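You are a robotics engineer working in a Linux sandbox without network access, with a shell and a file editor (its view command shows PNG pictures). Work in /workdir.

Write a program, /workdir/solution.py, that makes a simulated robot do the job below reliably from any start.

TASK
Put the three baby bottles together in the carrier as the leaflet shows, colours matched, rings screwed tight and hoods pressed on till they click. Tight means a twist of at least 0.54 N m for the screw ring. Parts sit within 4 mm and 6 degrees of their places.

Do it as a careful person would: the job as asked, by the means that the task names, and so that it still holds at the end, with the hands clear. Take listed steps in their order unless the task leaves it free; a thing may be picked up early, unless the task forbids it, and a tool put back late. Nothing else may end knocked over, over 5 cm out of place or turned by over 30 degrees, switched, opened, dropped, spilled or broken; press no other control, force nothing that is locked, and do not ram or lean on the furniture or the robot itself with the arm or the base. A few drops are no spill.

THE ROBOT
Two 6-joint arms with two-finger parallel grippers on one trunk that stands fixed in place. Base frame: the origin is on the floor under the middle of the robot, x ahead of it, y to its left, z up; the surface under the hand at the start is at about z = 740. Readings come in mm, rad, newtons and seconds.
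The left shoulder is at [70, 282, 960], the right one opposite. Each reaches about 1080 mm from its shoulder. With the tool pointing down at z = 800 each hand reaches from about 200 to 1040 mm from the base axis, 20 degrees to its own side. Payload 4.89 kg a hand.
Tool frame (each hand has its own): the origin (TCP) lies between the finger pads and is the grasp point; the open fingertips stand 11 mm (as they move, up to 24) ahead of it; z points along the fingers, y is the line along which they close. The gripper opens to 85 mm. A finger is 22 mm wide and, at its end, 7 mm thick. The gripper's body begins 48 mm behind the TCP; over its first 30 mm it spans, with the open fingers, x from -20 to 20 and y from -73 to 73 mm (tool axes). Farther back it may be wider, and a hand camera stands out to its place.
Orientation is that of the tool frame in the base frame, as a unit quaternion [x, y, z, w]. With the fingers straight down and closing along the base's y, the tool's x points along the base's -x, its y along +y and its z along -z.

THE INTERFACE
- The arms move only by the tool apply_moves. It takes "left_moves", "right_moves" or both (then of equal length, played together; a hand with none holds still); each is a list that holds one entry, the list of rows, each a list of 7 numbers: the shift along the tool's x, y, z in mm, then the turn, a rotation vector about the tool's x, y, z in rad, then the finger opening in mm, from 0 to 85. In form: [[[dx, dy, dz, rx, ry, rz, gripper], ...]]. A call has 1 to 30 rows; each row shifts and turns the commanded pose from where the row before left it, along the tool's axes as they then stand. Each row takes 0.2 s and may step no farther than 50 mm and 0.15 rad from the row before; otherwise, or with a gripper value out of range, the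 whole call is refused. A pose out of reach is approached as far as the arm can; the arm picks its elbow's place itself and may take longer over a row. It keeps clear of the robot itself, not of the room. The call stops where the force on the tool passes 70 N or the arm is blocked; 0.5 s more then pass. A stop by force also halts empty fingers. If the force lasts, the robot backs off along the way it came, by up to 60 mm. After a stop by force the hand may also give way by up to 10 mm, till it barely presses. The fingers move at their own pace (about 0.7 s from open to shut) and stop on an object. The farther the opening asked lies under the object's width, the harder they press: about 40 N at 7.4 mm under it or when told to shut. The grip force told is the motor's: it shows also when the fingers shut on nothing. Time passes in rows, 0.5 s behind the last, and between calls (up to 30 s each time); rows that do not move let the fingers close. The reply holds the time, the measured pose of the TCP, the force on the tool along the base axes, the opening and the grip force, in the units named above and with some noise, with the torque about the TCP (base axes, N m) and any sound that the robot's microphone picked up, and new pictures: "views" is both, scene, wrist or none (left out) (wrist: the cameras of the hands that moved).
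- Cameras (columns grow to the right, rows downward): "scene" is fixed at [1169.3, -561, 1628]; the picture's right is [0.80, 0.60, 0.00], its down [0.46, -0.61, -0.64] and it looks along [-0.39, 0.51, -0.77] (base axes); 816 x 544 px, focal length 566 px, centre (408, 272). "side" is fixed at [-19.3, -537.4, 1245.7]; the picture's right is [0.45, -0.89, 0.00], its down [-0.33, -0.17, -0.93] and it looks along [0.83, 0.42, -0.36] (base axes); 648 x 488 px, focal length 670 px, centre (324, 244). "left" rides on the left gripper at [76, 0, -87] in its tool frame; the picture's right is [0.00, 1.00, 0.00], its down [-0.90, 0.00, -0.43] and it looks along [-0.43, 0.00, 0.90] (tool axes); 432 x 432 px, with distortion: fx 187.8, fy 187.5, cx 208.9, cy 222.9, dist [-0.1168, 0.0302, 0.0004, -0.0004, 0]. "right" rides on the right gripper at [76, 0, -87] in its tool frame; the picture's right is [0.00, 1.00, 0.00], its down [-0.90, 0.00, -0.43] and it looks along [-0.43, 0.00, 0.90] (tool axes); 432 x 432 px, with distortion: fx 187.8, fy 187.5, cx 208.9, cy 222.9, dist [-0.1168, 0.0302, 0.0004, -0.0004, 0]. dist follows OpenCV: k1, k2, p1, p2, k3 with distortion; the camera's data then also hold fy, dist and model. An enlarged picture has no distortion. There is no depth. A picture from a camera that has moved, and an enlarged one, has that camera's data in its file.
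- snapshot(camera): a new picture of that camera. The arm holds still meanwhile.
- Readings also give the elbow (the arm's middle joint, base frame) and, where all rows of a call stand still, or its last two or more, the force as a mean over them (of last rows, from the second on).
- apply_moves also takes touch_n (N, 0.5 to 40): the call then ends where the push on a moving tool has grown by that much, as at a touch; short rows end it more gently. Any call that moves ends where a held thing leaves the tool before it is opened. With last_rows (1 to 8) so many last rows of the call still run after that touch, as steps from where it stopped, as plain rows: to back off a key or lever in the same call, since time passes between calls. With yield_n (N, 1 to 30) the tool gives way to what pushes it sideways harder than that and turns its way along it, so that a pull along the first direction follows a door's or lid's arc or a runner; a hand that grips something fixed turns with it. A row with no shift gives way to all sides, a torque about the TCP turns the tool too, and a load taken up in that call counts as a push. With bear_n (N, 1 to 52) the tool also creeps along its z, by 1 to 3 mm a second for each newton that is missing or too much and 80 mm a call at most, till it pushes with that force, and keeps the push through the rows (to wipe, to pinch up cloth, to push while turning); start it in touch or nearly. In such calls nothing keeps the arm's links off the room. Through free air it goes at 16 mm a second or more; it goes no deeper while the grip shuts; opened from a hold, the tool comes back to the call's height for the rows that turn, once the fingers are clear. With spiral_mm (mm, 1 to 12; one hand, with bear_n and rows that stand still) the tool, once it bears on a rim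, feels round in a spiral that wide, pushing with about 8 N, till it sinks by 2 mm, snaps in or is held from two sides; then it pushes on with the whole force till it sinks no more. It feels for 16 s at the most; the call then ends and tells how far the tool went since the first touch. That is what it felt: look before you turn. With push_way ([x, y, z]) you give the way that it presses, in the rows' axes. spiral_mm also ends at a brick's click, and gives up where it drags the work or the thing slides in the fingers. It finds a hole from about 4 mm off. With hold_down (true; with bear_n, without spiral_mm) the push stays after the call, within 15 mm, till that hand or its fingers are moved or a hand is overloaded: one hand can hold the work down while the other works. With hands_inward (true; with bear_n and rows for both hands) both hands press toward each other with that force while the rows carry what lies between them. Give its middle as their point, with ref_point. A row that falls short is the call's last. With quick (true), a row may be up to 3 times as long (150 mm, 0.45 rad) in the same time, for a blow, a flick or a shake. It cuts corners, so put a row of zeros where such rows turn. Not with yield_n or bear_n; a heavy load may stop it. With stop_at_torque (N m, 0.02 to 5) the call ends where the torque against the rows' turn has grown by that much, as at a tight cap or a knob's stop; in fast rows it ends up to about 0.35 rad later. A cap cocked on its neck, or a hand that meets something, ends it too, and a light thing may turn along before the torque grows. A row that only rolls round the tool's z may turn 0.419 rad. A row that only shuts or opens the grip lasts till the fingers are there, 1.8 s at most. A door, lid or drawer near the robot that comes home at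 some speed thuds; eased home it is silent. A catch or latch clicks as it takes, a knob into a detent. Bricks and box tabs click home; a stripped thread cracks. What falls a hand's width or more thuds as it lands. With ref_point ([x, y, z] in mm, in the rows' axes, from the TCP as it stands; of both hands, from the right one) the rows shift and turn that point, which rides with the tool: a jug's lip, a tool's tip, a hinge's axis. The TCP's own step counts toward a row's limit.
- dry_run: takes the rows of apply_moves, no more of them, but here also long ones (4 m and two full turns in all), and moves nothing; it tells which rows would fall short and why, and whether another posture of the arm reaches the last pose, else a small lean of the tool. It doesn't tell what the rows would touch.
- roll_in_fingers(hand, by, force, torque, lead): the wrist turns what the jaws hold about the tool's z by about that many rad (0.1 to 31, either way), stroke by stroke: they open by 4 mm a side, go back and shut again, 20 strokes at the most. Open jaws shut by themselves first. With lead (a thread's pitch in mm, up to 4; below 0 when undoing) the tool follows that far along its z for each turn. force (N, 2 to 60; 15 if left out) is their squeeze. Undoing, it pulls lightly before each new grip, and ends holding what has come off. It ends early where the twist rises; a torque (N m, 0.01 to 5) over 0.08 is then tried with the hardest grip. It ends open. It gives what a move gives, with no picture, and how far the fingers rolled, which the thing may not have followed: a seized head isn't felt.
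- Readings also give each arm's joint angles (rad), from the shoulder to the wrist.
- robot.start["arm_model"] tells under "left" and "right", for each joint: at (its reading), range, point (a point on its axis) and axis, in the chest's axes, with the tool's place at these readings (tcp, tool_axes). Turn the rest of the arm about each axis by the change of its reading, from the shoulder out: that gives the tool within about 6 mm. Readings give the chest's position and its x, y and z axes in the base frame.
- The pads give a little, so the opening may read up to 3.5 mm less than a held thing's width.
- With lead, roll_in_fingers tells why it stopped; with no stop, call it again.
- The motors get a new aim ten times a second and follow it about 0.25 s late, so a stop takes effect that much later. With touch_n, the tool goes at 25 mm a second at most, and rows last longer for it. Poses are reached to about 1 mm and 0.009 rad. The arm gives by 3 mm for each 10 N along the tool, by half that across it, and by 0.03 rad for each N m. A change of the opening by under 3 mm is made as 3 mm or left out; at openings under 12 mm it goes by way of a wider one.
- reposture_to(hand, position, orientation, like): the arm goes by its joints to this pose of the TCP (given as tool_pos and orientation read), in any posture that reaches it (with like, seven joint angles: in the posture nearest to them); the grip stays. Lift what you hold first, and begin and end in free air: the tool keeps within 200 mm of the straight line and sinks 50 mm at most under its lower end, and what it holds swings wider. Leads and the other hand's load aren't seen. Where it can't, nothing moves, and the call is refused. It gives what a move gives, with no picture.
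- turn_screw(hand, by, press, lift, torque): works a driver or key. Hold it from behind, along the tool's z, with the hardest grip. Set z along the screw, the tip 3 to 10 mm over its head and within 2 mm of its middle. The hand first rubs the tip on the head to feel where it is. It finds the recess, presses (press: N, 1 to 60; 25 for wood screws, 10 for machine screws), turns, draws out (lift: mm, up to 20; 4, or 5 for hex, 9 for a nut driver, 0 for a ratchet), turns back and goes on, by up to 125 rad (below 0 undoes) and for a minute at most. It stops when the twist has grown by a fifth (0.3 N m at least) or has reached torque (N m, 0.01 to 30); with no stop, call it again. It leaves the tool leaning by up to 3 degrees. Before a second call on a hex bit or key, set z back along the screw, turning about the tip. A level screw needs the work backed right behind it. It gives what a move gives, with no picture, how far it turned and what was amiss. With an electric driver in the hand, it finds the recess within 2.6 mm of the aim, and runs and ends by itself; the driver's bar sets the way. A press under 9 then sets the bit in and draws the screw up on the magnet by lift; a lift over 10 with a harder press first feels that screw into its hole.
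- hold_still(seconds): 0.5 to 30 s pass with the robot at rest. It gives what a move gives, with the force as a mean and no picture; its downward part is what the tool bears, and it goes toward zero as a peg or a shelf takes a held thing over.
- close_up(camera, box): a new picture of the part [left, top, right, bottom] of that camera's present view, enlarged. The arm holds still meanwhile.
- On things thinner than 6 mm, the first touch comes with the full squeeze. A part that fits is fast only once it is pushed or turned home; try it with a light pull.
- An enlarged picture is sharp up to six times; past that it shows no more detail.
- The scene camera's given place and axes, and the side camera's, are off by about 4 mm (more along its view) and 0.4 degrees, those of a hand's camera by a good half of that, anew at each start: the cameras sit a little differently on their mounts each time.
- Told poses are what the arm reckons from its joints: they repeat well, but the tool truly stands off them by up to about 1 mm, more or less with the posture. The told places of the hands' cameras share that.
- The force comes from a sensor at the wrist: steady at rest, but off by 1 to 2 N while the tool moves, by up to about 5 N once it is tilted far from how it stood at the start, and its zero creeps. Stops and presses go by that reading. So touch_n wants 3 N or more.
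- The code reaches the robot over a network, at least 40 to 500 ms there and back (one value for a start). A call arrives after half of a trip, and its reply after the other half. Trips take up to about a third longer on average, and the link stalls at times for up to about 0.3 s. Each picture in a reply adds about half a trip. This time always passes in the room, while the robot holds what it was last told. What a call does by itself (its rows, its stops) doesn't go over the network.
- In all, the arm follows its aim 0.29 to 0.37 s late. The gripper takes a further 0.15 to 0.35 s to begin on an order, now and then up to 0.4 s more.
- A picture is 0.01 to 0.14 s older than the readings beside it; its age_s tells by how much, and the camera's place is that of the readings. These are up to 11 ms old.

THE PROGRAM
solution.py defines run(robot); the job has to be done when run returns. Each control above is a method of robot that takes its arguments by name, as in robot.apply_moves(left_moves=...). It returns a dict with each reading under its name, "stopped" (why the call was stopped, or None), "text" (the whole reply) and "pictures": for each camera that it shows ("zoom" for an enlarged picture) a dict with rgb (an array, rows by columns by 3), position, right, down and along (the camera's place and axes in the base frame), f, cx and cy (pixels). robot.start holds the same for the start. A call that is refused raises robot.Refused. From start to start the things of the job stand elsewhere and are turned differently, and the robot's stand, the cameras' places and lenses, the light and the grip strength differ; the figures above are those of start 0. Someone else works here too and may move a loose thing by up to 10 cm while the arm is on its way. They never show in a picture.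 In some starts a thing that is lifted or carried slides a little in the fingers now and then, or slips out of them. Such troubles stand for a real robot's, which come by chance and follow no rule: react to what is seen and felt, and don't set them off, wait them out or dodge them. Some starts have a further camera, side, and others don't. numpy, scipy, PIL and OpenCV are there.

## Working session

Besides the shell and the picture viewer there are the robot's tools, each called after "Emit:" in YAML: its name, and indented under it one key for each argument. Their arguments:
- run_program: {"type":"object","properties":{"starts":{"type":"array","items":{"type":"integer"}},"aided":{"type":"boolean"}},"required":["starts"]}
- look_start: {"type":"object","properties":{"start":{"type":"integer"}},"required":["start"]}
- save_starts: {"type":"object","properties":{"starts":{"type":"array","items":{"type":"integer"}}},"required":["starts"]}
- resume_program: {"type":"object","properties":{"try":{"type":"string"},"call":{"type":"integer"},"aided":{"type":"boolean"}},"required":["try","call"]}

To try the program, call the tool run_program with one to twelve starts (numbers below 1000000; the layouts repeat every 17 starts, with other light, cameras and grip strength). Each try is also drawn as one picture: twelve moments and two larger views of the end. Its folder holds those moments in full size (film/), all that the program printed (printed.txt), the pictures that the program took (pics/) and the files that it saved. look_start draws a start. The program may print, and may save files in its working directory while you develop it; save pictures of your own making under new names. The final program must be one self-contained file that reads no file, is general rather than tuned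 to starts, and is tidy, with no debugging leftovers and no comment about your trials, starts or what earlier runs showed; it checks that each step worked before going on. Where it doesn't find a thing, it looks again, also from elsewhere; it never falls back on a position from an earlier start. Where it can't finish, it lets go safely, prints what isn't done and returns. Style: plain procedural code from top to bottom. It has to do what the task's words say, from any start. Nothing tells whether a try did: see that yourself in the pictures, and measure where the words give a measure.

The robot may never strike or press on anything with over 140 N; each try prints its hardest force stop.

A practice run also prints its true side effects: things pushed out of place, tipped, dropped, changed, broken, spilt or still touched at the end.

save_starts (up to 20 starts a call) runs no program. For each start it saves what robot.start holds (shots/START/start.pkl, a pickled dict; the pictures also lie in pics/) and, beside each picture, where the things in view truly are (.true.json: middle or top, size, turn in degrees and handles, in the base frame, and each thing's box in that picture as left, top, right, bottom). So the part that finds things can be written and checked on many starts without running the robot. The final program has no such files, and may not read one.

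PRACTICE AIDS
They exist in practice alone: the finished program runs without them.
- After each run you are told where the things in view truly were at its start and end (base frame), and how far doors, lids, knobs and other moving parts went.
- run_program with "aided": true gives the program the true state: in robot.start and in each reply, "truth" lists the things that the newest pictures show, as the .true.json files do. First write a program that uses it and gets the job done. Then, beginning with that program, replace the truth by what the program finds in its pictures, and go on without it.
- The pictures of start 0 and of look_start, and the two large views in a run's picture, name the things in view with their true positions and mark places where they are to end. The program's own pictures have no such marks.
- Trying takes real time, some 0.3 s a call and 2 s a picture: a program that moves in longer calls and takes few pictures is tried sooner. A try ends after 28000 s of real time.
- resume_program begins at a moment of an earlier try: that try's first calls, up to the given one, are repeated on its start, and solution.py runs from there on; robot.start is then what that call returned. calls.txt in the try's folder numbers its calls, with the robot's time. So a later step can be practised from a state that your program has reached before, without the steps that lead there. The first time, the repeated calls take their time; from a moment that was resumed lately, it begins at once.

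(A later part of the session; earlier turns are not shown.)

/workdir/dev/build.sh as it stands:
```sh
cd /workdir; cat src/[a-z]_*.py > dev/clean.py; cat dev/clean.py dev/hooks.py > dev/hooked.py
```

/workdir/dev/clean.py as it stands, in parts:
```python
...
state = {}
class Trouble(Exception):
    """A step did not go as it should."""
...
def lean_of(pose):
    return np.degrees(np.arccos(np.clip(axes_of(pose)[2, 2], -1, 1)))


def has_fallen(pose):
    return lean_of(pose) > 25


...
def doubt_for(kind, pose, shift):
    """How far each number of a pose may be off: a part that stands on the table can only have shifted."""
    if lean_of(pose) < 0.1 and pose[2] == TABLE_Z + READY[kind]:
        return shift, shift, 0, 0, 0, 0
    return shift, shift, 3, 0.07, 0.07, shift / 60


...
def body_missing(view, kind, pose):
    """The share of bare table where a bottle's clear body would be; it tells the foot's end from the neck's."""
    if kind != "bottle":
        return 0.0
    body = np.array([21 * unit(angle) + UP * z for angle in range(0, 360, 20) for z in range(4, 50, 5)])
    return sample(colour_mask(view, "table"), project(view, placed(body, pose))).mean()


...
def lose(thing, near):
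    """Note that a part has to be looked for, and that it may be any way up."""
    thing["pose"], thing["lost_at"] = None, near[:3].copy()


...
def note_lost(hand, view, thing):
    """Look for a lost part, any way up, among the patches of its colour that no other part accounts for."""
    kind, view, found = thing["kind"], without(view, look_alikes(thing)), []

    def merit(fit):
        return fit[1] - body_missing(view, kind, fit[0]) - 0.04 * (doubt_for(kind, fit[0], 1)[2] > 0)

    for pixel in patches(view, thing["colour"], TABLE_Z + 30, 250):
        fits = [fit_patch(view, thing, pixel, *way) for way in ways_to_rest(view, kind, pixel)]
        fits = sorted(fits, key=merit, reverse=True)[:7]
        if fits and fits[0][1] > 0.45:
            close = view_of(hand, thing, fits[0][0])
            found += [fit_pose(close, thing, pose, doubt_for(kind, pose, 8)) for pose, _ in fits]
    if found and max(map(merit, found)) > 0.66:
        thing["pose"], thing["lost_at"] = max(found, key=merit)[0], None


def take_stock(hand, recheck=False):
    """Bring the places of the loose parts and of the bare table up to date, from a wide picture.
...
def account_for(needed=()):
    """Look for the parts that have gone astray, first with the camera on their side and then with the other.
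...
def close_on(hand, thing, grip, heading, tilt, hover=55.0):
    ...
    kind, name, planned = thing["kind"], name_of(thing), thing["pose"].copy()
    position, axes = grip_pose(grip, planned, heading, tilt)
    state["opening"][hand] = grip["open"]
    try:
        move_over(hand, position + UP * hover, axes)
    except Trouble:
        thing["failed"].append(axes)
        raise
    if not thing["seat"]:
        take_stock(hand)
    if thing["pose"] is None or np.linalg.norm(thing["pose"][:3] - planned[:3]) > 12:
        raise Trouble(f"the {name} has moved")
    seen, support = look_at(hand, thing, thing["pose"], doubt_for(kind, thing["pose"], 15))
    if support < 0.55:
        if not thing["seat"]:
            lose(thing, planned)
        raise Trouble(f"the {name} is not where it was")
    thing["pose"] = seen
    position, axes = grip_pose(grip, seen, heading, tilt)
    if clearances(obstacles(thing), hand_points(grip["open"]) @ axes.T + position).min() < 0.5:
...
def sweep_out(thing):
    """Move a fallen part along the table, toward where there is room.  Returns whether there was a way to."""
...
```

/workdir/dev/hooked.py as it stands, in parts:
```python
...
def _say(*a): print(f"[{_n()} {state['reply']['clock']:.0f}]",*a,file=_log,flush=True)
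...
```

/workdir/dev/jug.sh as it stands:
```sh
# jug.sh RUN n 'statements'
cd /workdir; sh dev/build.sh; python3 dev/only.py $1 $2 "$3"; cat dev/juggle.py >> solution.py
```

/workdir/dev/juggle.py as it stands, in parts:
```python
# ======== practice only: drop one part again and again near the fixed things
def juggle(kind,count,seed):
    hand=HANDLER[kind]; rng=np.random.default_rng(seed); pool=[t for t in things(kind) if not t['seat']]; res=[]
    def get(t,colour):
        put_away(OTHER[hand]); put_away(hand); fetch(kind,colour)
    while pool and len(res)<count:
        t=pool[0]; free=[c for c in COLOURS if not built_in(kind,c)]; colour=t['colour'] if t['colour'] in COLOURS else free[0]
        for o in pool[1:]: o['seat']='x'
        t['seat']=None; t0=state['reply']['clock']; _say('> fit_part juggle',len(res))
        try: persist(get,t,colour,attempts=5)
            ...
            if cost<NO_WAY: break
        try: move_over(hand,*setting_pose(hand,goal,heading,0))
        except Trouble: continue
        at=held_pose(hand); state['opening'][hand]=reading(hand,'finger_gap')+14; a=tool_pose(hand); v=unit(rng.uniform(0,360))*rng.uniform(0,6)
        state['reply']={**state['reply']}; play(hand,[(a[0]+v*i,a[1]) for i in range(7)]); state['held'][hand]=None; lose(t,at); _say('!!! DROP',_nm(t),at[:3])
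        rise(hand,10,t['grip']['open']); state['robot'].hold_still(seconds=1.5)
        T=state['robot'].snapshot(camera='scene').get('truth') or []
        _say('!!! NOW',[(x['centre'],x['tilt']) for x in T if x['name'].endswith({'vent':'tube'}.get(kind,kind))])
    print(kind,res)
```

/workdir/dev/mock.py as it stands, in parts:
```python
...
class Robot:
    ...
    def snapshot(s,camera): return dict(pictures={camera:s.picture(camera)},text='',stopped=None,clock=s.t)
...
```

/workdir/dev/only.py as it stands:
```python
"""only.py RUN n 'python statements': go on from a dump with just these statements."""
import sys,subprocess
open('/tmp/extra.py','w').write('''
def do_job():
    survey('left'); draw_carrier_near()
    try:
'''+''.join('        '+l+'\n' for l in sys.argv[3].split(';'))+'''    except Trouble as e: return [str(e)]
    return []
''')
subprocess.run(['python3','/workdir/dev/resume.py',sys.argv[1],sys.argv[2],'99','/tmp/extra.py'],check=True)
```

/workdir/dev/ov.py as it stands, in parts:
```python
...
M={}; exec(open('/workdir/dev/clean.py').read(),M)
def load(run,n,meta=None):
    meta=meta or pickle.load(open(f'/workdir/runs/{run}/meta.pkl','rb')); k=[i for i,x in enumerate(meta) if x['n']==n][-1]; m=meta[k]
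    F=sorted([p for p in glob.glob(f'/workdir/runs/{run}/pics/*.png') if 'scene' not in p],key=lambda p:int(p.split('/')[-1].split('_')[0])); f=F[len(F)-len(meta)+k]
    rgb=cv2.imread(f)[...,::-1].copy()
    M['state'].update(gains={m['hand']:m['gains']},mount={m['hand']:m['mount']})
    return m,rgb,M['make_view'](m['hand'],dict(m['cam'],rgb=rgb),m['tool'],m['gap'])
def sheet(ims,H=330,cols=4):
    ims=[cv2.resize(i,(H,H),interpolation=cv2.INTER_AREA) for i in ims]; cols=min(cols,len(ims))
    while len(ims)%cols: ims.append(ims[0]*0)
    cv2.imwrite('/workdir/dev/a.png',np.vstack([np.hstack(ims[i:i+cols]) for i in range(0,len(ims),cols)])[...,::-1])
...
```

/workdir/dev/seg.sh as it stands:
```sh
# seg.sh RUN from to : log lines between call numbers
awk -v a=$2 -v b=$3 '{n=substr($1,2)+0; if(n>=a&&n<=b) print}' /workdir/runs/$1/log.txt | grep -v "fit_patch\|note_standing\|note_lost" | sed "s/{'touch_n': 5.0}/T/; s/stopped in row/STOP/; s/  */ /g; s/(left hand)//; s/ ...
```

Emit:
resume_program:
  try: "029_start210"
  call: 160
  aided: true

```text
start 210: the program ran to its end; ended at 1239 s after 438 calls; force stops 0; side effects: bp teat on the floor; picture: runs/032_start210/film.png
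truly, at the start (base frame, mm): bottle carrier middle [870.0, -86.0, 757.0], turned -96.0 degrees; vented bottle middle [819.0, 233.0, 790.0], turned -98.0 degrees; vent tube middle [945.0, 281.0, 795.0], turned -84.0 degrees; latex teat middle [705.0, 324.0, 759.0], turned -75.0 degrees; vented bottle middle [758.0, 50.0, 790.0], turned -105.0 degrees; vent tube middle [951.0, 217.0, 795.0], turned -84.0 degrees; latex teat middle [702.0, 225.0, 759.0], turned -93.0 degrees; vented bottle middle [791.0, 307.0, 790.0], turned -90.0 degrees; vent tube middle [958.0, 152.0, 795.0], turned -84.0 degrees; latex teat middle [827.0, 121.0, 759.0], turned -79.0 degrees; screw ring middle [720.0, -439.0, 750.0], turned -81.0 degrees; bottle hood middle [790.0, -317.0, 763.0], turned -78.0 degrees; screw ring middle [717.0, -196.0, 750.0], turned -72.0 degrees; bottle hood middle [811.0, -415.0, 763.0], turned -92.0 degrees; screw ring middle [692.0, -302.0, 750.0], turned -112.0 degrees; bottle hood middle [897.0, -270.0, 763.0], turned -97.0 degrees
truly, at the end (base frame, mm): bottle carrier middle [820.0, -117.0, 757.0], turned -100.0 degrees; vented bottle middle [835.0, -29.0, 796.0], turned -120.0 degrees; vent tube middle [802.0, -206.0, 815.0], turned -68.0 degrees; latex teat middle [-336.0, 531.0, 11.0], turned 142.0 degrees; vented bottle middle [819.0, -118.0, 796.0], turned -119.0 degrees; vent tube middle [818.0, -118.0, 815.0], turned -53.0 degrees; latex teat middle [753.0, 183.0, 759.0], turned 7.0 degrees; vented bottle middle [803.0, -207.0, 796.0], turned -128.0 degrees; vent tube middle [834.0, -28.0, 815.0], turned -50.0 degrees; latex teat middle [827.0, 122.0, 759.0], turned -79.0 degrees; screw ring middle [720.0, -439.0, 750.0], turned -81.0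 degrees; bottle hood middle [790.0, -317.0, 763.0], turned -78.0 degrees; screw ring middle [717.0, -196.0, 750.0], turned -72.0 degrees; bottle hood middle [811.0, -415.0, 763.0], turned -92.0 degrees; screw ring middle [692.0, -302.0, 750.0], turned -112.0 degrees; bottle hood middle [897.0, -270.0, 763.0], turned -97.0 degrees
Trying again: the fingers did not get hold of the latex teat.
Trying again: the latex teat is not where it was.
Trying again: the latex teat is not where it was.
Trying again: the left hand was stopped on its way.
Trying again: the latex teat is not where it was.
Trying again: the fingers did not get hold of the latex teat.
Trying again: the fingers did not get hold of the latex teat.
Trying again: the fingers did not get hold of the latex teat.
Trying again: the fingers did not get hold of the latex teat.
Trying again: the latex teat has moved.
teat [14, 22, 116, 'FAIL', 15, 22, 204, 96, 32, 102, 56, 84]
All three bottles are put together.
```

```bash
cd /workdir && export OMP_NUM_THREADS=1 && grep -n -E '!!!|STOP.*(force|reach|block)|> (sweep|set_aside|make_room)' runs/032_start210/log.txt | cut -d: -f2- | cut -c1-150 | head -70
```

```text
[12 299] !!! DROP latex-teat [856.1  58.8 865.1]
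[15 301] !!! NOW [([705.0, 324.0, 759.0], 0), ([856.0, 55.0, 759.0], 0), ([827.0, 121.0, 759.0], 0)]
[28 330] !!! DROP latex-teat [756.1  18.5 864.3]
[31 332] !!! NOW [([705.0, 324.0, 759.0], 0), ([742.0, 186.0, 751.0], 110), ([827.0, 121.0, 759.0], 0)]
[36 337] > set_aside latex-teat
[51 375] > set_aside latex-teat
[59 391] !!! TROUBLE the fingers did not get hold of the latex teat
[62 398] > set_aside latex-teat
[85 454] !!! DROP latex-teat [872.8  29.8 864. ]
[88 457] !!! NOW [([705.0, 324.0, 759.0], 0), ([872.0, 30.0, 759.0], 0), ([827.0, 121.0, 759.0], 0)]
[91 463] > set_aside latex-teat
[95 477] !!! TROUBLE the latex teat is not where it was
[100 490] > set_aside latex-teat
[103 501] !!! TROUBLE the latex teat is not where it was
[107 511] > set_aside latex-teat
[108 519] !!! TROUBLE the left hand was stopped on its way
[108 519] > set_aside latex-teat
[111 525] !!! TROUBLE the latex teat is not where it was
[115 535] > set_aside latex-teat
[119 548] !!! TROUBLE the latex teat is not where it was
[119 548] !!! FAILED the latex teat is not where it was
[128 570] !!! DROP latex-teat [788.7  43.6 863.8]
[131 572] !!! NOW [([790.0, 87.0, 750.0], 109), ([872.0, 30.0, 759.0], 0), ([827.0, 121.0, 759.0], 0)]
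[144 603] !!! DROP latex-teat [845.9  45.7 864.6]
[147 605] !!! NOW [([790.0, 87.0, 750.0], 109), ([829.0, 199.0, 751.0], 110), ([827.0, 121.0, 759.0], 0)]
[152 610] > set_aside latex-teat
[168 644] > set_aside latex-teat
[180 673] > set_aside latex-teat
[186 686] !!! TROUBLE the fingers did not get hold of the latex teat
[190 692] > set_aside latex-teat
[196 709] !!! TROUBLE the fingers did not get hold of the latex teat
[200 714] > set_aside latex-teat
[206 731] !!! TROUBLE the fingers did not get hold of the latex teat
[210 737] > set_aside latex-teat
[216 753] !!! TROUBLE the fingers did not get hold of the latex teat
[220 759] > set_aside latex-teat
[244 816] !!! DROP latex-teat [789.7  35.6 864.5]
[247 818] !!! NOW [([692.0, 120.0, 750.0], 109), ([792.0, 226.0, 751.0], 110), ([827.0, 121.0, 759.0], 0)]
[250 823] > set_aside latex-teat
[263 862] > set_aside latex-teat
[288 921] !!! DROP latex-teat [761.1 -16.9 865.1]
[291 924] !!! NOW [([692.0, 120.0, 750.0], 109), ([763.0, -18.0, 759.0], 0), ([827.0, 121.0, 759.0], 0)]
[303 939] !!! TROUBLE the latex teat has moved
[312 963] !!! DROP latex-teat [867.2  35.2 864.9]
[315 966] !!! NOW [([692.0, 120.0, 750.0], 109), ([875.0, 108.0, 751.0], 110), ([827.0, 121.0, 759.0], 0)]
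[319 972] > set_aside latex-teat
[335 1016] > set_aside latex-teat
[359 1074] !!! DROP latex-teat [753.4 -21.5 864.8]
[362 1076] !!! NOW [([692.0, 120.0, 750.0], 109), ([877.0, 127.0, 751.0], 110), ([827.0, 122.0, 759.0], 0)]
[368 1082] > set_aside latex-teat
[391 1139] !!! DROP latex-teat [768.9  45.  864.9]
[394 1141] !!! NOW [([-336.0, 531.0, 11.0], 110), ([877.0, 127.0, 751.0], 110), ([827.0, 122.0, 759.0], 0)]
[399 1146] > set_aside latex-teat
[411 1174] > set_aside latex-teat
```

```bash
cd /workdir && export OMP_NUM_THREADS=1 && sh dev/seg.sh 032_start210 89 104 150 | head -22; echo; sh dev/seg.sh 032_start210 36 60 150 | grep -v check_load | head -40
```

```text
[89 463] l 14 [895.2 39.4 964.8] F [-0.8 -0.3 0.6] Tz 0.04 gap 85.2 0.0 
[91 463] > set_aside latex-teat
[91 463] > pick_up left latex-teat [732. 108. 740.]
[91 463] > close_on left latex-teat -6 30
[92 475] l 30 [869.7 45.1 840.3] F [-0.2 -0.4 0.7] Tz 0.04 gap 44.5 0.0 
[93 477] l 6 [868.8 44.9 833.3] F [-0.4 0.1 0.4] Tz 0.04 gap 44.5 0.0 
[95 477] fit close_on latex-teat sup 0.35 [871.2 28.1 745.3] d [ -0.5 -5.6 -3.5 4.2 -10.1 -4.1] err [-0.2 6.7 3.8] tilt 0
[95 477] !!! TROUBLE the latex teat is not where it was
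[96 480] l 3 [868.3 44.9 865. ] F [ 0. 0.1 -0.4] Tz 0.0 gap 84.8 0.1 
[97 488] l 30 [893.3 40.8 960.4] F [-0.9 -0.4 0.7] Tz 0.06 gap 84.8 0.1 
[98 490] l 6 [894.6 40.8 965.1] F [-0.8 -0.2 0.7] Tz 0.04 gap 84.8 0.0 
[100 490] > set_aside latex-teat
[100 490] > pick_up left latex-teat [732. 108. 740.]
[100 490] > close_on left latex-teat 6 30
[101 501] l 30 [874. 45. 830.] F [ 0. -0.8 0.7] Tz 0.03 gap 44.9 0.1 
[103 501] fit close_on latex-teat sup 0.38 [870.8 29.4 741.2] d [ -0.9 -3.8 -5.1 -0.2 -12.4 10.8] err [-1.9 7.8 -0.2] tilt 0
[103 501] !!! TROUBLE the latex teat is not where it was
[104 504] l 3 [873.9 45.1 863.6] F [-0.1 -0.1 0.1] Tz 0.0 gap 84.8 0.0 

[36 337] > set_aside latex-teat
[36 337] > pick_up left latex-teat [828.4 223.6 757.1 0. 1.9 2.4]
[36 337] > close_on left latex-teat 0 120
[37 346] l 10 [732.2 191.7 828.3] F [ 0.2 -0.9 0.5] Tz 0.02 gap 43.9 0.1 
[39 346] fit close_on latex-teat sup 1.00 [726.9 199.1 758.4] d [ 1. 2.8 -2.2 0. -0.7 -0.7] err [-1.4 0.9 0.7] tilt 110
[40 351] l 14 T [731.6 195. 771.3] F [ 0.2 -0.3 0.8] Tz 0.03 gap 43.9 0.0 
[41 351] fit close_on latex-teat sup 1.00 [727.8 198.7 756.9] d [ 0.8 -0.4 -1.5 -0.1 1.3 0. ] err [-0.7 0.6 -1.2] tilt 110
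[42 353] l 2 [731.4 195.1 771.8] F [-0.5 -0.2 2.9] Tz 0.02 gap 23.7 29.7 
[43 353] fit pick_up latex-teat sup 0.97 [728.5 197.5 755.4] d [ 1.6 -1.6 -3. -0.1 -4.6 -0. ] err [ 0.5 -0.1 -0.8] tilt 109
[43 353] > put_down left [828.4 223.6 757.1 0. 1.9 2.4]
[44 355] l 3 [731.1 195.2 804.7] F [ 0.2 -0.7 -0.6] Tz 0.01 gap 23.7 29.4 
[45 362] l 30 [803.3 219.2 804.8] F [0.2 0. 0.1] Tz 0.01 gap 23.7 29.3 
[46 366] l 14 [825.4 226.5 804.9] F [ 0.4 -0.1 0.1] Tz 0.02 gap 23.7 29.5 
[47 368] l 3 [825. 226.5 802.2] F [ 0.2 -0.3 0. ] Tz 0.03 gap 23.7 29.0 
[49 372] l 16 T [824.2 227.6 773.6] F [ 1. -0.1 0.3] Tz 0.03 gap 23.7 29.6 STOP 16 : touch
[50 375] l 5 [824.8 227.5 828.9] F [ 0.7 -0.4 -0.3] Tz 0.0 gap 44.5 0.0 
[51 375] fit put_down latex-teat sup 1.00 [828.7 223.5 757.9] d [ 0.3 -0.1 0.8 -0.1 -1.2 0.7] err [ 0.5 -0.6 1.6] tilt 109
[51 375] > set_aside latex-teat
[51 375] > pick_up left latex-teat [732. 196. 740.]
[51 375] > close_on left latex-teat 0 50
[52 380] l 15 [807. 244.9 820. ] F [-1.4 -1.2 1.1] Tz 0.23 gap 44.5 0.1 
[54 380] fit close_on latex-teat sup 1.00 [827.2 224.8 758.1] d [-1.5 1.3 0.2 0. -0.8 0.1] err [-1.1 0.8 2.1] tilt 109
[55 385] l 13 T [805.3 246.2 765.8] F [-1.4 -0.8 1. ] Tz 0.18 gap 44.5 0.0 
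[56 385] fit close_on latex-teat sup 0.93 [826.9 225.1 758.1] d [-0.2 0.3 -0. 0.2 0.6 -0.1] err [-1.3 1. 1.9] tilt 109
[57 387] l 2 [805.2 246.2 765.9] F [-1.9 -1.2 0.8] Tz 0.27 gap 14.4 0.0 STOP 1 : the held thing left the tool
[58 388] l 2 [805.2 246.2 765.9] F [-2. -1.2 0.5] Tz 0.29 gap 14.4 0.0 
[59 391] l 5 [805.2 246. 821. ] F [-1.5 -1.1 0. ] Tz 0.23 gap 44.5 0.0 
[59 391] !!! TROUBLE the fingers did not get hold of the latex teat
[60 398] l 30 [769.5 219.9 964.8] F [ 0.8 -0.8 0. ] Tz 0.01 gap 85.2 0.1 
```

```bash
cd /workdir && export OMP_NUM_THREADS=1 && sh dev/seg.sh 032_start210 168 200 150 | grep -v check_load | head -50
```

```text
[168 644] > set_aside latex-teat
[168 644] > pick_up left latex-teat [740. 173.5 757.1 0. 1.9 4.7]
[168 644] > close_on left latex-teat 0 120
[169 652] l 12 [819.3 208.6 827.3] F [-0.2 -0.1 1.3] Tz 0.03 gap 43.9 0.1 
[171 652] fit close_on latex-teat sup 1.00 [815.8 213.7 758.4] d [ 0.9 0.5 -1.6 0.1 -0. -0.1] err [-0.7 1.3 0.7] tilt 110
[172 657] l 14 T [820.2 208.9 771.1] F [-0.7 0.7 0.6] Tz 0.03 gap 43.9 0.0 
[173 657] fit close_on latex-teat sup 1.00 [815.9 213.2 757. ] d [ 0.1 -0.5 -1.4 -0. 1. 0.1] err [-0.6 1. -1.1] tilt 110
[174 661] l 2 [820.4 208.9 771.9] F [-0.4 0.7 3.3] Tz 0.02 gap 23.7 32.9 
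[175 661] fit pick_up latex-teat sup 0.94 [816.9 211.9 755.7] d [ 1. -1.8 -2.7 -0.4 -4.4 1. ] err [-0. 0.5 -0.6] tilt 109
[175 661] > put_down left [740. 173.5 757.1 0. 1.9 4.7]
[176 666] l 18 [740.9 167.8 803.1] F [0.2 0.4 0.9] Tz 0.01 gap 23.7 32.9 
[178 671] l 16 T [739.7 167.1 772.9] F [-0.2 -0.8 0.9] Tz 0.01 gap 23.7 33.2 STOP 16 : touch
[179 673] l 5 [740. 167.2 828.4] F [-0.1 0. 0.6] Tz 0.01 gap 44.5 0.0 
[180 673] fit put_down latex-teat sup 1.00 [738.7 174.1 757.3] d [-1.3 0.5 0.2 0.1 -1.3 -1.3] err [0.3 0.6 1.1] tilt 109
[180 673] > set_aside latex-teat
[180 673] > pick_up left latex-teat [812. 224. 740.]
[180 673] > close_on left latex-teat 0 45
[181 679] l 16 [738. 142.9 818.5] F [ 1.5 0.7 -0.6] Tz 0.23 gap 44.5 0.1 
[183 679] fit close_on latex-teat sup 1.00 [738.3 171.9 759.3] d [-0.4 -2.2 2. 0.2 0.4 0.1] err [-0.1 -1.6 2.9] tilt 109
[184 684] l 13 T [737.9 140.9 771.1] F [ 1.7 1.2 -1.1] Tz 0.25 gap 44.5 0.1 STOP 13 : touch
[185 684] fit close_on latex-teat sup 0.96 [738.5 171.5 758.5] d [ 0.1 -0.3 -0.8 -0.1 0.1 -0.1] err [-0. -1.9 2.1] tilt 109
[186 686] l 5 [738.1 140.7 826.4] F [ 0.6 0.2 -1.3] Tz 0.11 gap 44.5 0.0 
[186 686] !!! TROUBLE the fingers did not get hold of the latex teat
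[187 692] l 23 [770. 220.2 965.1] F [ 0.3 -0.1 0.1] Tz 0.0 gap 84.8 0.0 
[190 692] > set_aside latex-teat
[190 692] > pick_up left latex-teat [808. 228. 740.]
[190 692] > close_on left latex-teat 0 45
[191 701] l 23 [737.5 142.7 819.1] F [ 1.4 -0.1 -0.2] Tz 0.25 gap 44.9 0.0 
[193 701] fit close_on latex-teat sup 1.00 [738.5 171.4 759.9] d [ 0.3 -2.4 0.7 0.3 0.7 0. ] err [ 0. -2. 3.4] tilt 109
[194 706] l 14 T [737.8 140. 771. ] F [ 1.2 0. -1. ] Tz 0.19 gap 44.9 0.1 STOP 14 : touch
[195 706] fit close_on latex-teat sup 1.00 [738.1 171.4 758.6] d [-0.4 0. -1.3 -0.1 0.2 -0. ] err [-0.3 -1.9 2. ] tilt 109
[196 709] l 5 [737.7 139.8 826.1] F [ 1.1 0.4 -1.5] Tz 0.18 gap 44.9 0.0 
[196 709] !!! TROUBLE the fingers did not get hold of the latex teat
[197 714] l 23 [768.8 220.3 965.6] F [ 0.1 -0.1 0.1] Tz 0.01 gap 84.8 0.1 
[200 714] > set_aside latex-teat
[200 714] > pick_up left latex-teat [808. 228. 740.]
[200 714] > close_on left latex-teat 0 45
```

```bash
cd /workdir && export OMP_NUM_THREADS=1 && ls runs/032_start210/ runs/032_start210/pics | head -30; ls runs/032_start210/pics | wc -l; awk '/^\[(89|90|91) /' runs/032_start210/log.txt | cut -c1-150 | sort -t' ' -k6,6r | head -14; cat dev/ov.py | head -40
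```

```text
runs/032_start210/:
calls.txt
film
film.png
log.txt
meta.pkl
pics
printed.txt
solution.py

runs/032_start210/pics:
194_zoom.json
194_zoom.png
195_left.json
195_left.png
196_right.json
196_right.png
198_left.json
198_left.png
199_zoom.json
199_zoom.png
201_zoom.json
201_zoom.png
204_zoom.json
204_zoom.png
209_scene.json
209_scene.png
211_left.json
211_left.png
212_zoom.json
438
[91 463] > close_on left latex-teat  -6 30
[91 463] > pick_up left latex-teat [732. 108. 740.   0.   0.   0.]
[89 463]    l 14  [895.2  39.4 964.8] F [-0.8 -0.3  0.6] Tz 0.04 gap 85.2 0.0 
[90 463]     fit fit_patch latex-teat sup 0.24 [876.8  13.7 757.6] d [-2.9 -0.8  0.5  0.  -2.7  1.8] err [-5.  -0.5 -7.2] tilt 0
[90 463]     fit fit_patch latex-teat sup 0.26 [880.   19.1 754.4] d [-6.1 -1.8 -2.8  0.1 -3.3  4.3] err [ -8.8  -2.8 -10.2] tilt 0
[90 463]     fit fit_patch latex-teat sup 0.35 [858.8  10.6 758. ] d [  3.  -10.4   0.9   0.2   2.    7.8] err [ 1.1 -8.4 -8.3] tilt 0
[90 463]     fit fit_patch latex-teat sup 0.35 [865.6  36.1 756.1] d [ 12.2   6.4  -1.    0.4   6.2 -20.3] err [ 10.   -0.1 -11.5] tilt 0
[90 463]     fit fit_patch latex-teat sup 0.35 [880.6  23.  756.4] d [ -7.9  -6.7  -0.8   0.5  -2.1 -17.8] err [-9.1 -1.3 -8.6] tilt 0
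[90 463]     fit fit_patch latex-teat sup 0.37 [863.3  16.3 757.1] d [ 1.1  1.8 -0.1  0.2 -5.3 -4.2] err [ 1.9  1.9 -6.9] tilt 0
[90 463]     fit fit_patch latex-teat sup 0.46 [870.3  36.9 758.3] d [  8.1  -7.9   1.2   0.2   2.6 -23.7] err [  0.2 -11.   -8.2] tilt 0
[90 463]     fit fit_patch latex-teat sup 0.46 [871.2  31.  740. ] d [ 0.1 -1.9  0.   0.   0.   0. ] err [-0.8  1.   0.5] tilt 0
[90 463]     fit fit_patch latex-teat sup 0.46 [873.5  14.1 755.7] d [ 2.6  1.9 -1.4 -0.1 -5.7 15.6] err [-3.6  2.3 -8.1] tilt 0
[90 463]     fit fit_patch latex-teat sup 0.48 [876.3  39.3 749. ] d [-1.6 -7.6 -3.4  0.2 -5.6  1.2] err [-1.7 -1.5  5.1] tilt 0
[90 463]     fit fit_patch latex-teat sup 0.50 [871.   38.3 757.2] d [ 0.  -8.9  0.1  0.1 -0.2 -5.7] err [-2.9 -9.9 -8.4] tilt 0
"""Overlay logged fits on a run's pictures: ov.py RUN n n ..."""
import sys,pickle,glob,cv2,numpy as np
M={}; exec(open('/workdir/dev/clean.py').read(),M)
def load(run,n,meta=None):
    meta=meta or pickle.load(open(f'/workdir/runs/{run}/meta.pkl','rb')); k=[i for i,x in enumerate(meta) if x['n']==n][-1]; m=meta[k]
    F=sorted([p for p in glob.glob(f'/workdir/runs/{run}/pics/*.png') if 'scene' not in p],key=lambda p:int(p.split('/')[-1].split('_')[0])); f=F[len(F)-len(meta)+k]
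    rgb=cv2.imread(f)[...,::-1].copy()
    M['state'].update(gains={m['hand']:m['gains']},mount={m['hand']:m['mount']})
    return m,rgb,M['make_view'](m['hand'],dict(m['cam'],rgb=rgb),m['tool'],m['gap'])
def sheet(ims,H=330,cols=4):
    ims=[cv2.resize(i,(H,H),interpolation=cv2.INTER_AREA) for i in ims]; cols=min(cols,len(ims))
    while len(ims)%cols: ims.append(ims[0]*0)
    cv2.imwrite('/workdir/dev/a.png',np.vstack([np.hstack(ims[i:i+cols]) for i in range(0,len(ims),cols)])[...,::-1])
def draw(im,v,kind,p,c=(255,255,255)):
    pts=M['outline'](v,kind,p)[0]
    for q in M['project'](v,M['placed'](pts,p)): cv2.circle(im,tuple(np.round(np.clip(q,-999,999)).astype(int).tolist()),1,c,-1)
if __name__=='__main__':
    ims=[]
    for a in sys.argv[1:]:
        if not a.isdigit(): run=a; meta=pickle.load(open(f'/workdir/runs/{run}/meta.pkl','rb')); continue
        m,im,v=load(run,int(a),meta)
        for c in cv2.findContours(v['hidden'],cv2.RETR_LIST,cv2.CHAIN_APPROX_NONE)[0]: cv2.drawContours(im,[c],-1,(255,0,0),1)
        for i,(k,col,g,d,p,s) in enumerate(m['fits']): draw(im,v,k,p,[(255,255,255),(0,255,255),(255,0,255)][i%3])
        cv2.putText(im,a+' '+' '.join(f'{f[0][:2]}{f[5]:.2f}' for f in m['fits']),(4,18),0,.6,(255,255,0),2); ims.append(im)
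    sheet(ims,H=420 if len(ims)<4 else 330)
```

```bash
cd /workdir && export OMP_NUM_THREADS=1 && awk '/^\[(91) /' runs/032_start210/log.txt | cut -c1-150 | head -8; python3 - <<'EOF'
import sys; sys.argv=['x']; exec(open('/workdir/dev/ov.py').read().split("if __name__")[0])
run='032_start210'; ims=[]
for n in (90,91,95):
    m,im,v=load(run,n); ims.append(im); k=(M['colour_mask'](v,'latex')*255).astype(np.uint8); k=np.dstack([k,k,k]); k[v['hidden']>0,2]=128; ims.append(k)
sheet(ims,H=300,cols=6)
EOF
```

```text
[91 463]     fit note_lost latex-teat sup 0.82 [871.8  33.  746.9] d [ 0.4 -0.7 -1.9 -4.6 -1.4 -6.1] err [ 3.1 14.1  3.5] tilt 0
[91 463]     fit note_lost latex-teat sup 0.82 [871.8  33.7 748.8] d [ 0.4 -1.  -1.9  3.8 -0.6  5.6] err [-2.2 15.   5.6] tilt 0
[91 463]     fit note_lost latex-teat sup 0.77 [872.1  33.5 748.2] d [ 0.8  0.  -1.  -3.7 -0.2 -4.9] err [ 6.  11.   6.2] tilt 0
[91 463]     fit note_lost latex-teat sup 0.70 [872.1  33.7 749. ] d [ 0.6 -0.2 -1.4  2.4 -2.3 12.3] err [-5.1  8.3  8.2] tilt 0
[91 463]     fit note_lost latex-teat sup 0.74 [871.7  34.5 748. ] d [-0.  -3.  -4.5 -3.2  6.4 13.7] err [ -2.6  -9.3 -24.6] tilt 0
[91 463]     fit note_lost latex-teat sup 0.44 [871.5  39.1 752.9] d [ 2.3  0.5  1.3  8.1  2.4 -9.7] err [-1.5 -1.  10.6] tilt 0
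[91 463]     fit note_lost latex-teat sup 0.30 [871.1  40.5 759.6] d [-0.1  1.7  2.  -0.2 -6.8  2.5] err [-3.6 -8.5 -3.1] tilt 0
[91 463]     fit fit_patch latex-teat sup 0.03 [ 820.1 -111.3  774. ] d [ 1.   4.4  0.  -0.5 -4.4  1.4] err [ -53.4 -141.1   34.5] tilt 0
```

View /workdir/dev/a.png

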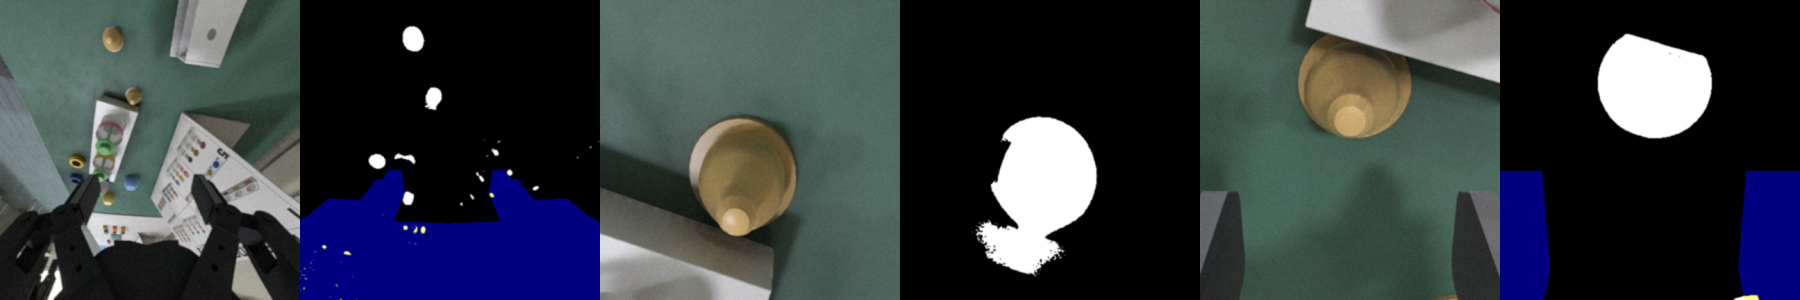

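```bash
cd /workdir && export OMP_NUM_THREADS=1 && python3 - <<'EOF'
import sys; sys.path.insert(0,'/workdir/dev'); from ed import *
sub(D,'''        return fit[1] - body_missing(view, kind, fit[0]) - 0.04 * (doubt_for(kind, fit[0], 1)[2] > 0)
''','''        oddness = 0.04 * (doubt_for(kind, fit[0], 1)[2] > 0) + 0.06 * (10 < lean_of(fit[0]) < 70)
        return fit[1] - body_missing(view, kind, fit[0]) - oddness
''')
sub(D,'''        fits = sorted(fits, key=merit, reverse=True)[:7]
''','''        fits.sort(key=merit, reverse=True)
        fits = [fit for rank, fit in enumerate(fits) if rank < 7 or lean_of(fit[0]) < 0.1]
''')
sub(E,'''        if not thing["seat"]:
            lose(thing, planned)
        raise Trouble(f"the {name} is not where it was")''','''        if not thing["seat"]:
            lose(thing, planned)
            take_stock(hand)
        raise Trouble(f"the {name} is not where it was")''')
s=open('/workdir/dev/juggle.py').read()
s=s.replace("def juggle(kind,count,seed):","def juggle(kind,count,seed,force=False):")
s=s.replace("    print(kind,res)","""        if force:
            try:
                account_for([t])
                if t['pose'] is not None and has_fallen(t['pose']):
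                    _say('!!! SWEPT',sweep_out(t)); T=state['robot'].snapshot(camera='scene').get('truth') or []
                    _say('!!! NOW',[(x['centre'],x['tilt']) for x in T if x['name'].endswith({'vent':'tube'}.get(kind,kind))])
            except Trouble as e: pass
    print(kind,res)""")
open('/workdir/dev/juggle.py','w').write(s)
EOF
sh dev/jug.sh 029_start210 161 "juggle('teat',8,3,True)"
```

```text
(no output)
```

Emit:
resume_program:
  try: "029_start210"
  call: 160
  aided: true

```text
start 210: the program ran to its end; ended at 1091 s after 357 calls; force stops 0; side effects: none; picture: runs/033_start210/film.png
truly, at the start (base frame, mm): bottle carrier middle [870.0, -86.0, 757.0], turned -96.0 degrees; vented bottle middle [819.0, 233.0, 790.0], turned -98.0 degrees; vent tube middle [945.0, 281.0, 795.0], turned -84.0 degrees; latex teat middle [705.0, 324.0, 759.0], turned -75.0 degrees; vented bottle middle [758.0, 50.0, 790.0], turned -105.0 degrees; vent tube middle [951.0, 217.0, 795.0], turned -84.0 degrees; latex teat middle [702.0, 225.0, 759.0], turned -93.0 degrees; vented bottle middle [791.0, 307.0, 790.0], turned -90.0 degrees; vent tube middle [958.0, 152.0, 795.0], turned -84.0 degrees; latex teat middle [827.0, 121.0, 759.0], turned -79.0 degrees; screw ring middle [720.0, -439.0, 750.0], turned -81.0 degrees; bottle hood middle [790.0, -317.0, 763.0], turned -78.0 degrees; screw ring middle [717.0, -196.0, 750.0], turned -72.0 degrees; bottle hood middle [811.0, -415.0, 763.0], turned -92.0 degrees; screw ring middle [692.0, -302.0, 750.0], turned -112.0 degrees; bottle hood middle [897.0, -270.0, 763.0], turned -97.0 degrees
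truly, at the end (base frame, mm): bottle carrier middle [820.0, -117.0, 757.0], turned -100.0 degrees; vented bottle middle [835.0, -29.0, 796.0], turned -120.0 degrees; vent tube middle [802.0, -206.0, 815.0], turned -68.0 degrees; latex teat middle [705.0, 324.0, 759.0], turned -75.0 degrees; vented bottle middle [819.0, -118.0, 796.0], turned -119.0 degrees; vent tube middle [818.0, -118.0, 815.0], turned -53.0 degrees; latex teat middle [733.0, 107.0, 759.0], turned 125.0 degrees; vented bottle middle [803.0, -207.0, 796.0], turned -128.0 degrees; vent tube middle [834.0, -28.0, 815.0], turned -50.0 degrees; latex teat middle [827.0, 121.0, 759.0], turned -79.0 degrees; screw ring middle [720.0, -439.0, 750.0], turned -81.0 degrees; bottle hood middle [790.0, -317.0, 763.0], turned -78.0 degrees; screw ring middle [717.0, -196.0, 750.0], turned -72.0 degrees; bottle hood middle [811.0, -415.0, 763.0], turned -92.0 degrees; screw ring middle [692.0, -302.0, 750.0], turned -112.0 degrees; bottle hood middle [897.0, -270.0, 763.0], turned -97.0 degrees
Trying again: the latex teat has moved.
teat [14, 105, 87, 104, 53, 83, 101, 24]
All three bottles are put together.
```

```bash
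cd /workdir && export OMP_NUM_THREADS=1 && grep -E '!!!' runs/033_start210/log.txt | sed 's/(\[705.0, 324.0, 759.0\], 0), //; s/, (\[827.0, 12..0, 759.0\], 0)//' | cut -c1-110 | head -40; sh dev/jug.sh 029_start210 119 "juggle('vent',7,5,True)"
```

```text
[12 298] !!! DROP latex-teat [794.5  51.2 865.1]
[15 300] !!! NOW [([769.0, 4.0, 751.0], 110)]
[24 328] !!! SWEPT True
[25 328] !!! NOW [([754.0, 64.0, 750.0], 109)]
[71 437] !!! SLIP latex-teat [815.  117.4 844.1   0.    0.   -0. ]
[72 437] !!! NOW [('latex teat', [705.0, 324.0, 759.0], 0), ('latex teat', [863.0, 185.0, 750.0], 109), ('late
[113 534] !!! DROP latex-teat [746.  -53.2 864.6]
[116 536] !!! NOW [([719.0, 13.0, 751.0], 110)]
[128 569] !!! SWEPT True
[129 569] !!! NOW [([734.0, 76.0, 750.0], 109)]
[176 679] !!! DROP latex-teat [823.3  59.7 866.3]
[179 681] !!! NOW [([786.0, 171.0, 751.0], 110)]
[188 710] !!! SWEPT True
[189 710] !!! NOW [([822.0, 201.0, 750.0], 109)]
[216 770] !!! DROP latex-teat [770.6 -41.8 864.3]
[219 773] !!! NOW [([770.0, -50.0, 761.0], 77)]
[230 803] !!! SWEPT True
[231 803] !!! NOW [([769.0, 18.0, 751.0], 110)]
[274 893] !!! DROP latex-teat [868.8  51.5 864.3]
[277 896] !!! NOW [([948.0, -152.0, 751.0], 110)]
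[287 938] !!! SWEPT True
[288 938] !!! NOW [([940.0, -134.0, 751.0], 110)]
[331 1045] !!! DROP latex-teat [766.4  37.1 864.8]
[334 1047] !!! NOW [([769.0, 35.0, 759.0], 0)]
[345 1060] !!! TROUBLE the latex teat has moved
```

Emit:
resume_program:
  try: "029_start210"
  call: 118
  aided: true

```text
start 210: the program ran to its end; ended at 602 s after 166 calls; force stops 0; side effects: none; picture: runs/034_start210/film.png
truly, at the start (base frame, mm): bottle carrier middle [870.0, -86.0, 757.0], turned -96.0 degrees; vented bottle middle [819.0, 233.0, 790.0], turned -98.0 degrees; vent tube middle [945.0, 281.0, 795.0], turned -84.0 degrees; latex teat middle [705.0, 324.0, 759.0], turned -75.0 degrees; vented bottle middle [758.0, 50.0, 790.0], turned -105.0 degrees; vent tube middle [951.0, 217.0, 795.0], turned -84.0 degrees; latex teat middle [702.0, 225.0, 759.0], turned -93.0 degrees; vented bottle middle [791.0, 307.0, 790.0], turned -90.0 degrees; vent tube middle [958.0, 152.0, 795.0], turned -84.0 degrees; latex teat middle [827.0, 121.0, 759.0], turned -79.0 degrees; screw ring middle [720.0, -439.0, 750.0], turned -81.0 degrees; bottle hood middle [790.0, -317.0, 763.0], turned -78.0 degrees; screw ring middle [717.0, -196.0, 750.0], turned -72.0 degrees; bottle hood middle [811.0, -415.0, 763.0], turned -92.0 degrees; screw ring middle [692.0, -302.0, 750.0], turned -112.0 degrees; bottle hood middle [897.0, -270.0, 763.0], turned -97.0 degrees
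truly, at the end (base frame, mm): bottle carrier middle [820.0, -117.0, 757.0], turned -100.0 degrees; vented bottle middle [835.0, -29.0, 796.0], turned -121.0 degrees; vent tube middle [909.0, 310.0, 751.0], turned -18.0 degrees; latex teat middle [705.0, 324.0, 759.0], turned -75.0 degrees; vented bottle middle [819.0, -118.0, 796.0], turned -118.0 degrees; vent tube middle [683.0, 52.0, 751.0], turned -86.0 degrees; latex teat middle [702.0, 225.0, 759.0], turned -93.0 degrees; vented bottle middle [803.0, -207.0, 796.0], turned -128.0 degrees; vent tube middle [958.0, 152.0, 795.0], turned -84.0 degrees; latex teat middle [824.0, 123.0, 759.0], turned -85.0 degrees; screw ring middle [720.0, -439.0, 750.0], turned -81.0 degrees; bottle hood middle [790.0, -317.0, 763.0], turned -78.0 degrees; screw ring middle [717.0, -196.0, 750.0], turned -72.0 degrees; bottle hood middle [811.0, -415.0, 763.0], turned -92.0 degrees; screw ring middle [692.0, -302.0, 750.0], turned -112.0 degrees; bottle hood middle [897.0, -270.0, 763.0], turned -97.0 degrees
Trying again: no room can be made for the hand.
Trying again: no room can be made for the hand.
Trying again: no room can be made for the hand.
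Trying again: no room can be made for the hand.
vent [14, 63, 21, 'FAIL', 41, 50, 23]
Trying again: the green vent slipped out of the fingers.
All three bottles are put together.
```

```bash
cd /workdir && export OMP_NUM_THREADS=1 && grep -E '!!!|> (sweep|set_aside|make_room)' runs/034_start210/log.txt | sed 's/, (\[958.0, 152.0, 795.0\], 0)//' | cut -c1-130 | uniq | awk '!(/487\]/)' | head -50
```

```text
[12 202] !!! DROP green-vent [890.3 308.5 834.7]
[15 204] !!! NOW [([888.0, 307.0, 784.0], 0), ([951.0, 217.0, 795.0], 0)]
[18 209] > sweep_out green-vent
[25 234] !!! SWEPT True
[26 234] !!! NOW [([885.0, 308.0, 751.0], 80), ([951.0, 217.0, 795.0], 0)]
[29 237] > set_aside green-vent
[56 310] !!! DROP green-vent [881.6 338.1 834. ]
[59 312] !!! NOW [([878.0, 340.0, 751.0], 79), ([951.0, 217.0, 795.0], 0)]
[62 317] > sweep_out green-vent
[69 345] !!! SWEPT True
[70 345] !!! NOW [([836.0, 334.0, 751.0], 80), ([951.0, 217.0, 795.0], 0)]
[82 372] !!! SLIP green-vent [857.  276.2 820.2  -1.1  -0.4   0. ]
[83 372] !!! NOW [('vent tube', [909.0, 310.0, 751.0], 80), ('vent tube', [951.0, 217.0, 795.0], 0), ('vent tube', [958.0, 152.0, 
[87 380] > set_aside green-vent
[87 380] > sweep_out green-vent
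[87 380] > make_room [907.6 309.8 752.4] green-vent
[87 380] !!! TROUBLE no room can be made for the hand
[87 380] > set_aside green-vent
[87 380] > sweep_out green-vent
[87 380] > make_room [907.6 309.8 752.4] green-vent
[87 380] !!! TROUBLE no room can be made for the hand
[87 380] > set_aside green-vent
[87 380] > sweep_out green-vent
[87 380] > make_room [907.6 309.8 752.4] green-vent
[87 380] !!! TROUBLE no room can be made for the hand
[87 380] > set_aside green-vent
[87 380] > sweep_out green-vent
[87 380] > make_room [907.6 309.8 752.4] green-vent
[87 380] !!! TROUBLE no room can be made for the hand
[87 380] > set_aside green-vent
[87 380] > sweep_out green-vent
[87 380] > make_room [907.6 309.8 752.4] green-vent
[87 380] !!! TROUBLE no room can be made for the hand
[87 380] !!! FAILED no room can be made for the hand
[96 427] !!! DROP green-vent [892.  126.  834.4]
[99 429] !!! NOW [([909.0, 310.0, 751.0], 80), ([898.0, 130.0, 751.0], 80)]
[102 434] > sweep_out green-vent
[109 460] !!! SWEPT True
[110 460] !!! NOW [([909.0, 310.0, 751.0], 80), ([867.0, 163.0, 751.0], 80)]
[113 463] > set_aside green-vent
[137 525] !!! DROP green-vent [926.8 103.4 842.6]
[140 527] !!! NOW [([909.0, 310.0, 751.0], 80), ([811.0, 35.0, 751.0], 80)]
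[143 532] > sweep_out green-vent
[150 559] !!! SWEPT True
[151 559] !!! NOW [([909.0, 310.0, 751.0], 80), ([835.0, 64.0, 751.0], 80)]
[164 596] !!! SLIP green-vent [710.6 140.8 827.1   1.    0.6  -0. ]
[165 596] !!! NOW [('vent tube', [909.0, 310.0, 751.0], 80), ('vent tube', [684.0, 52.0, 751.0], 80), ('vent tube', [958.0, 152.0,
[166 598] !!! TROUBLE the green vent slipped out of the fingers
```

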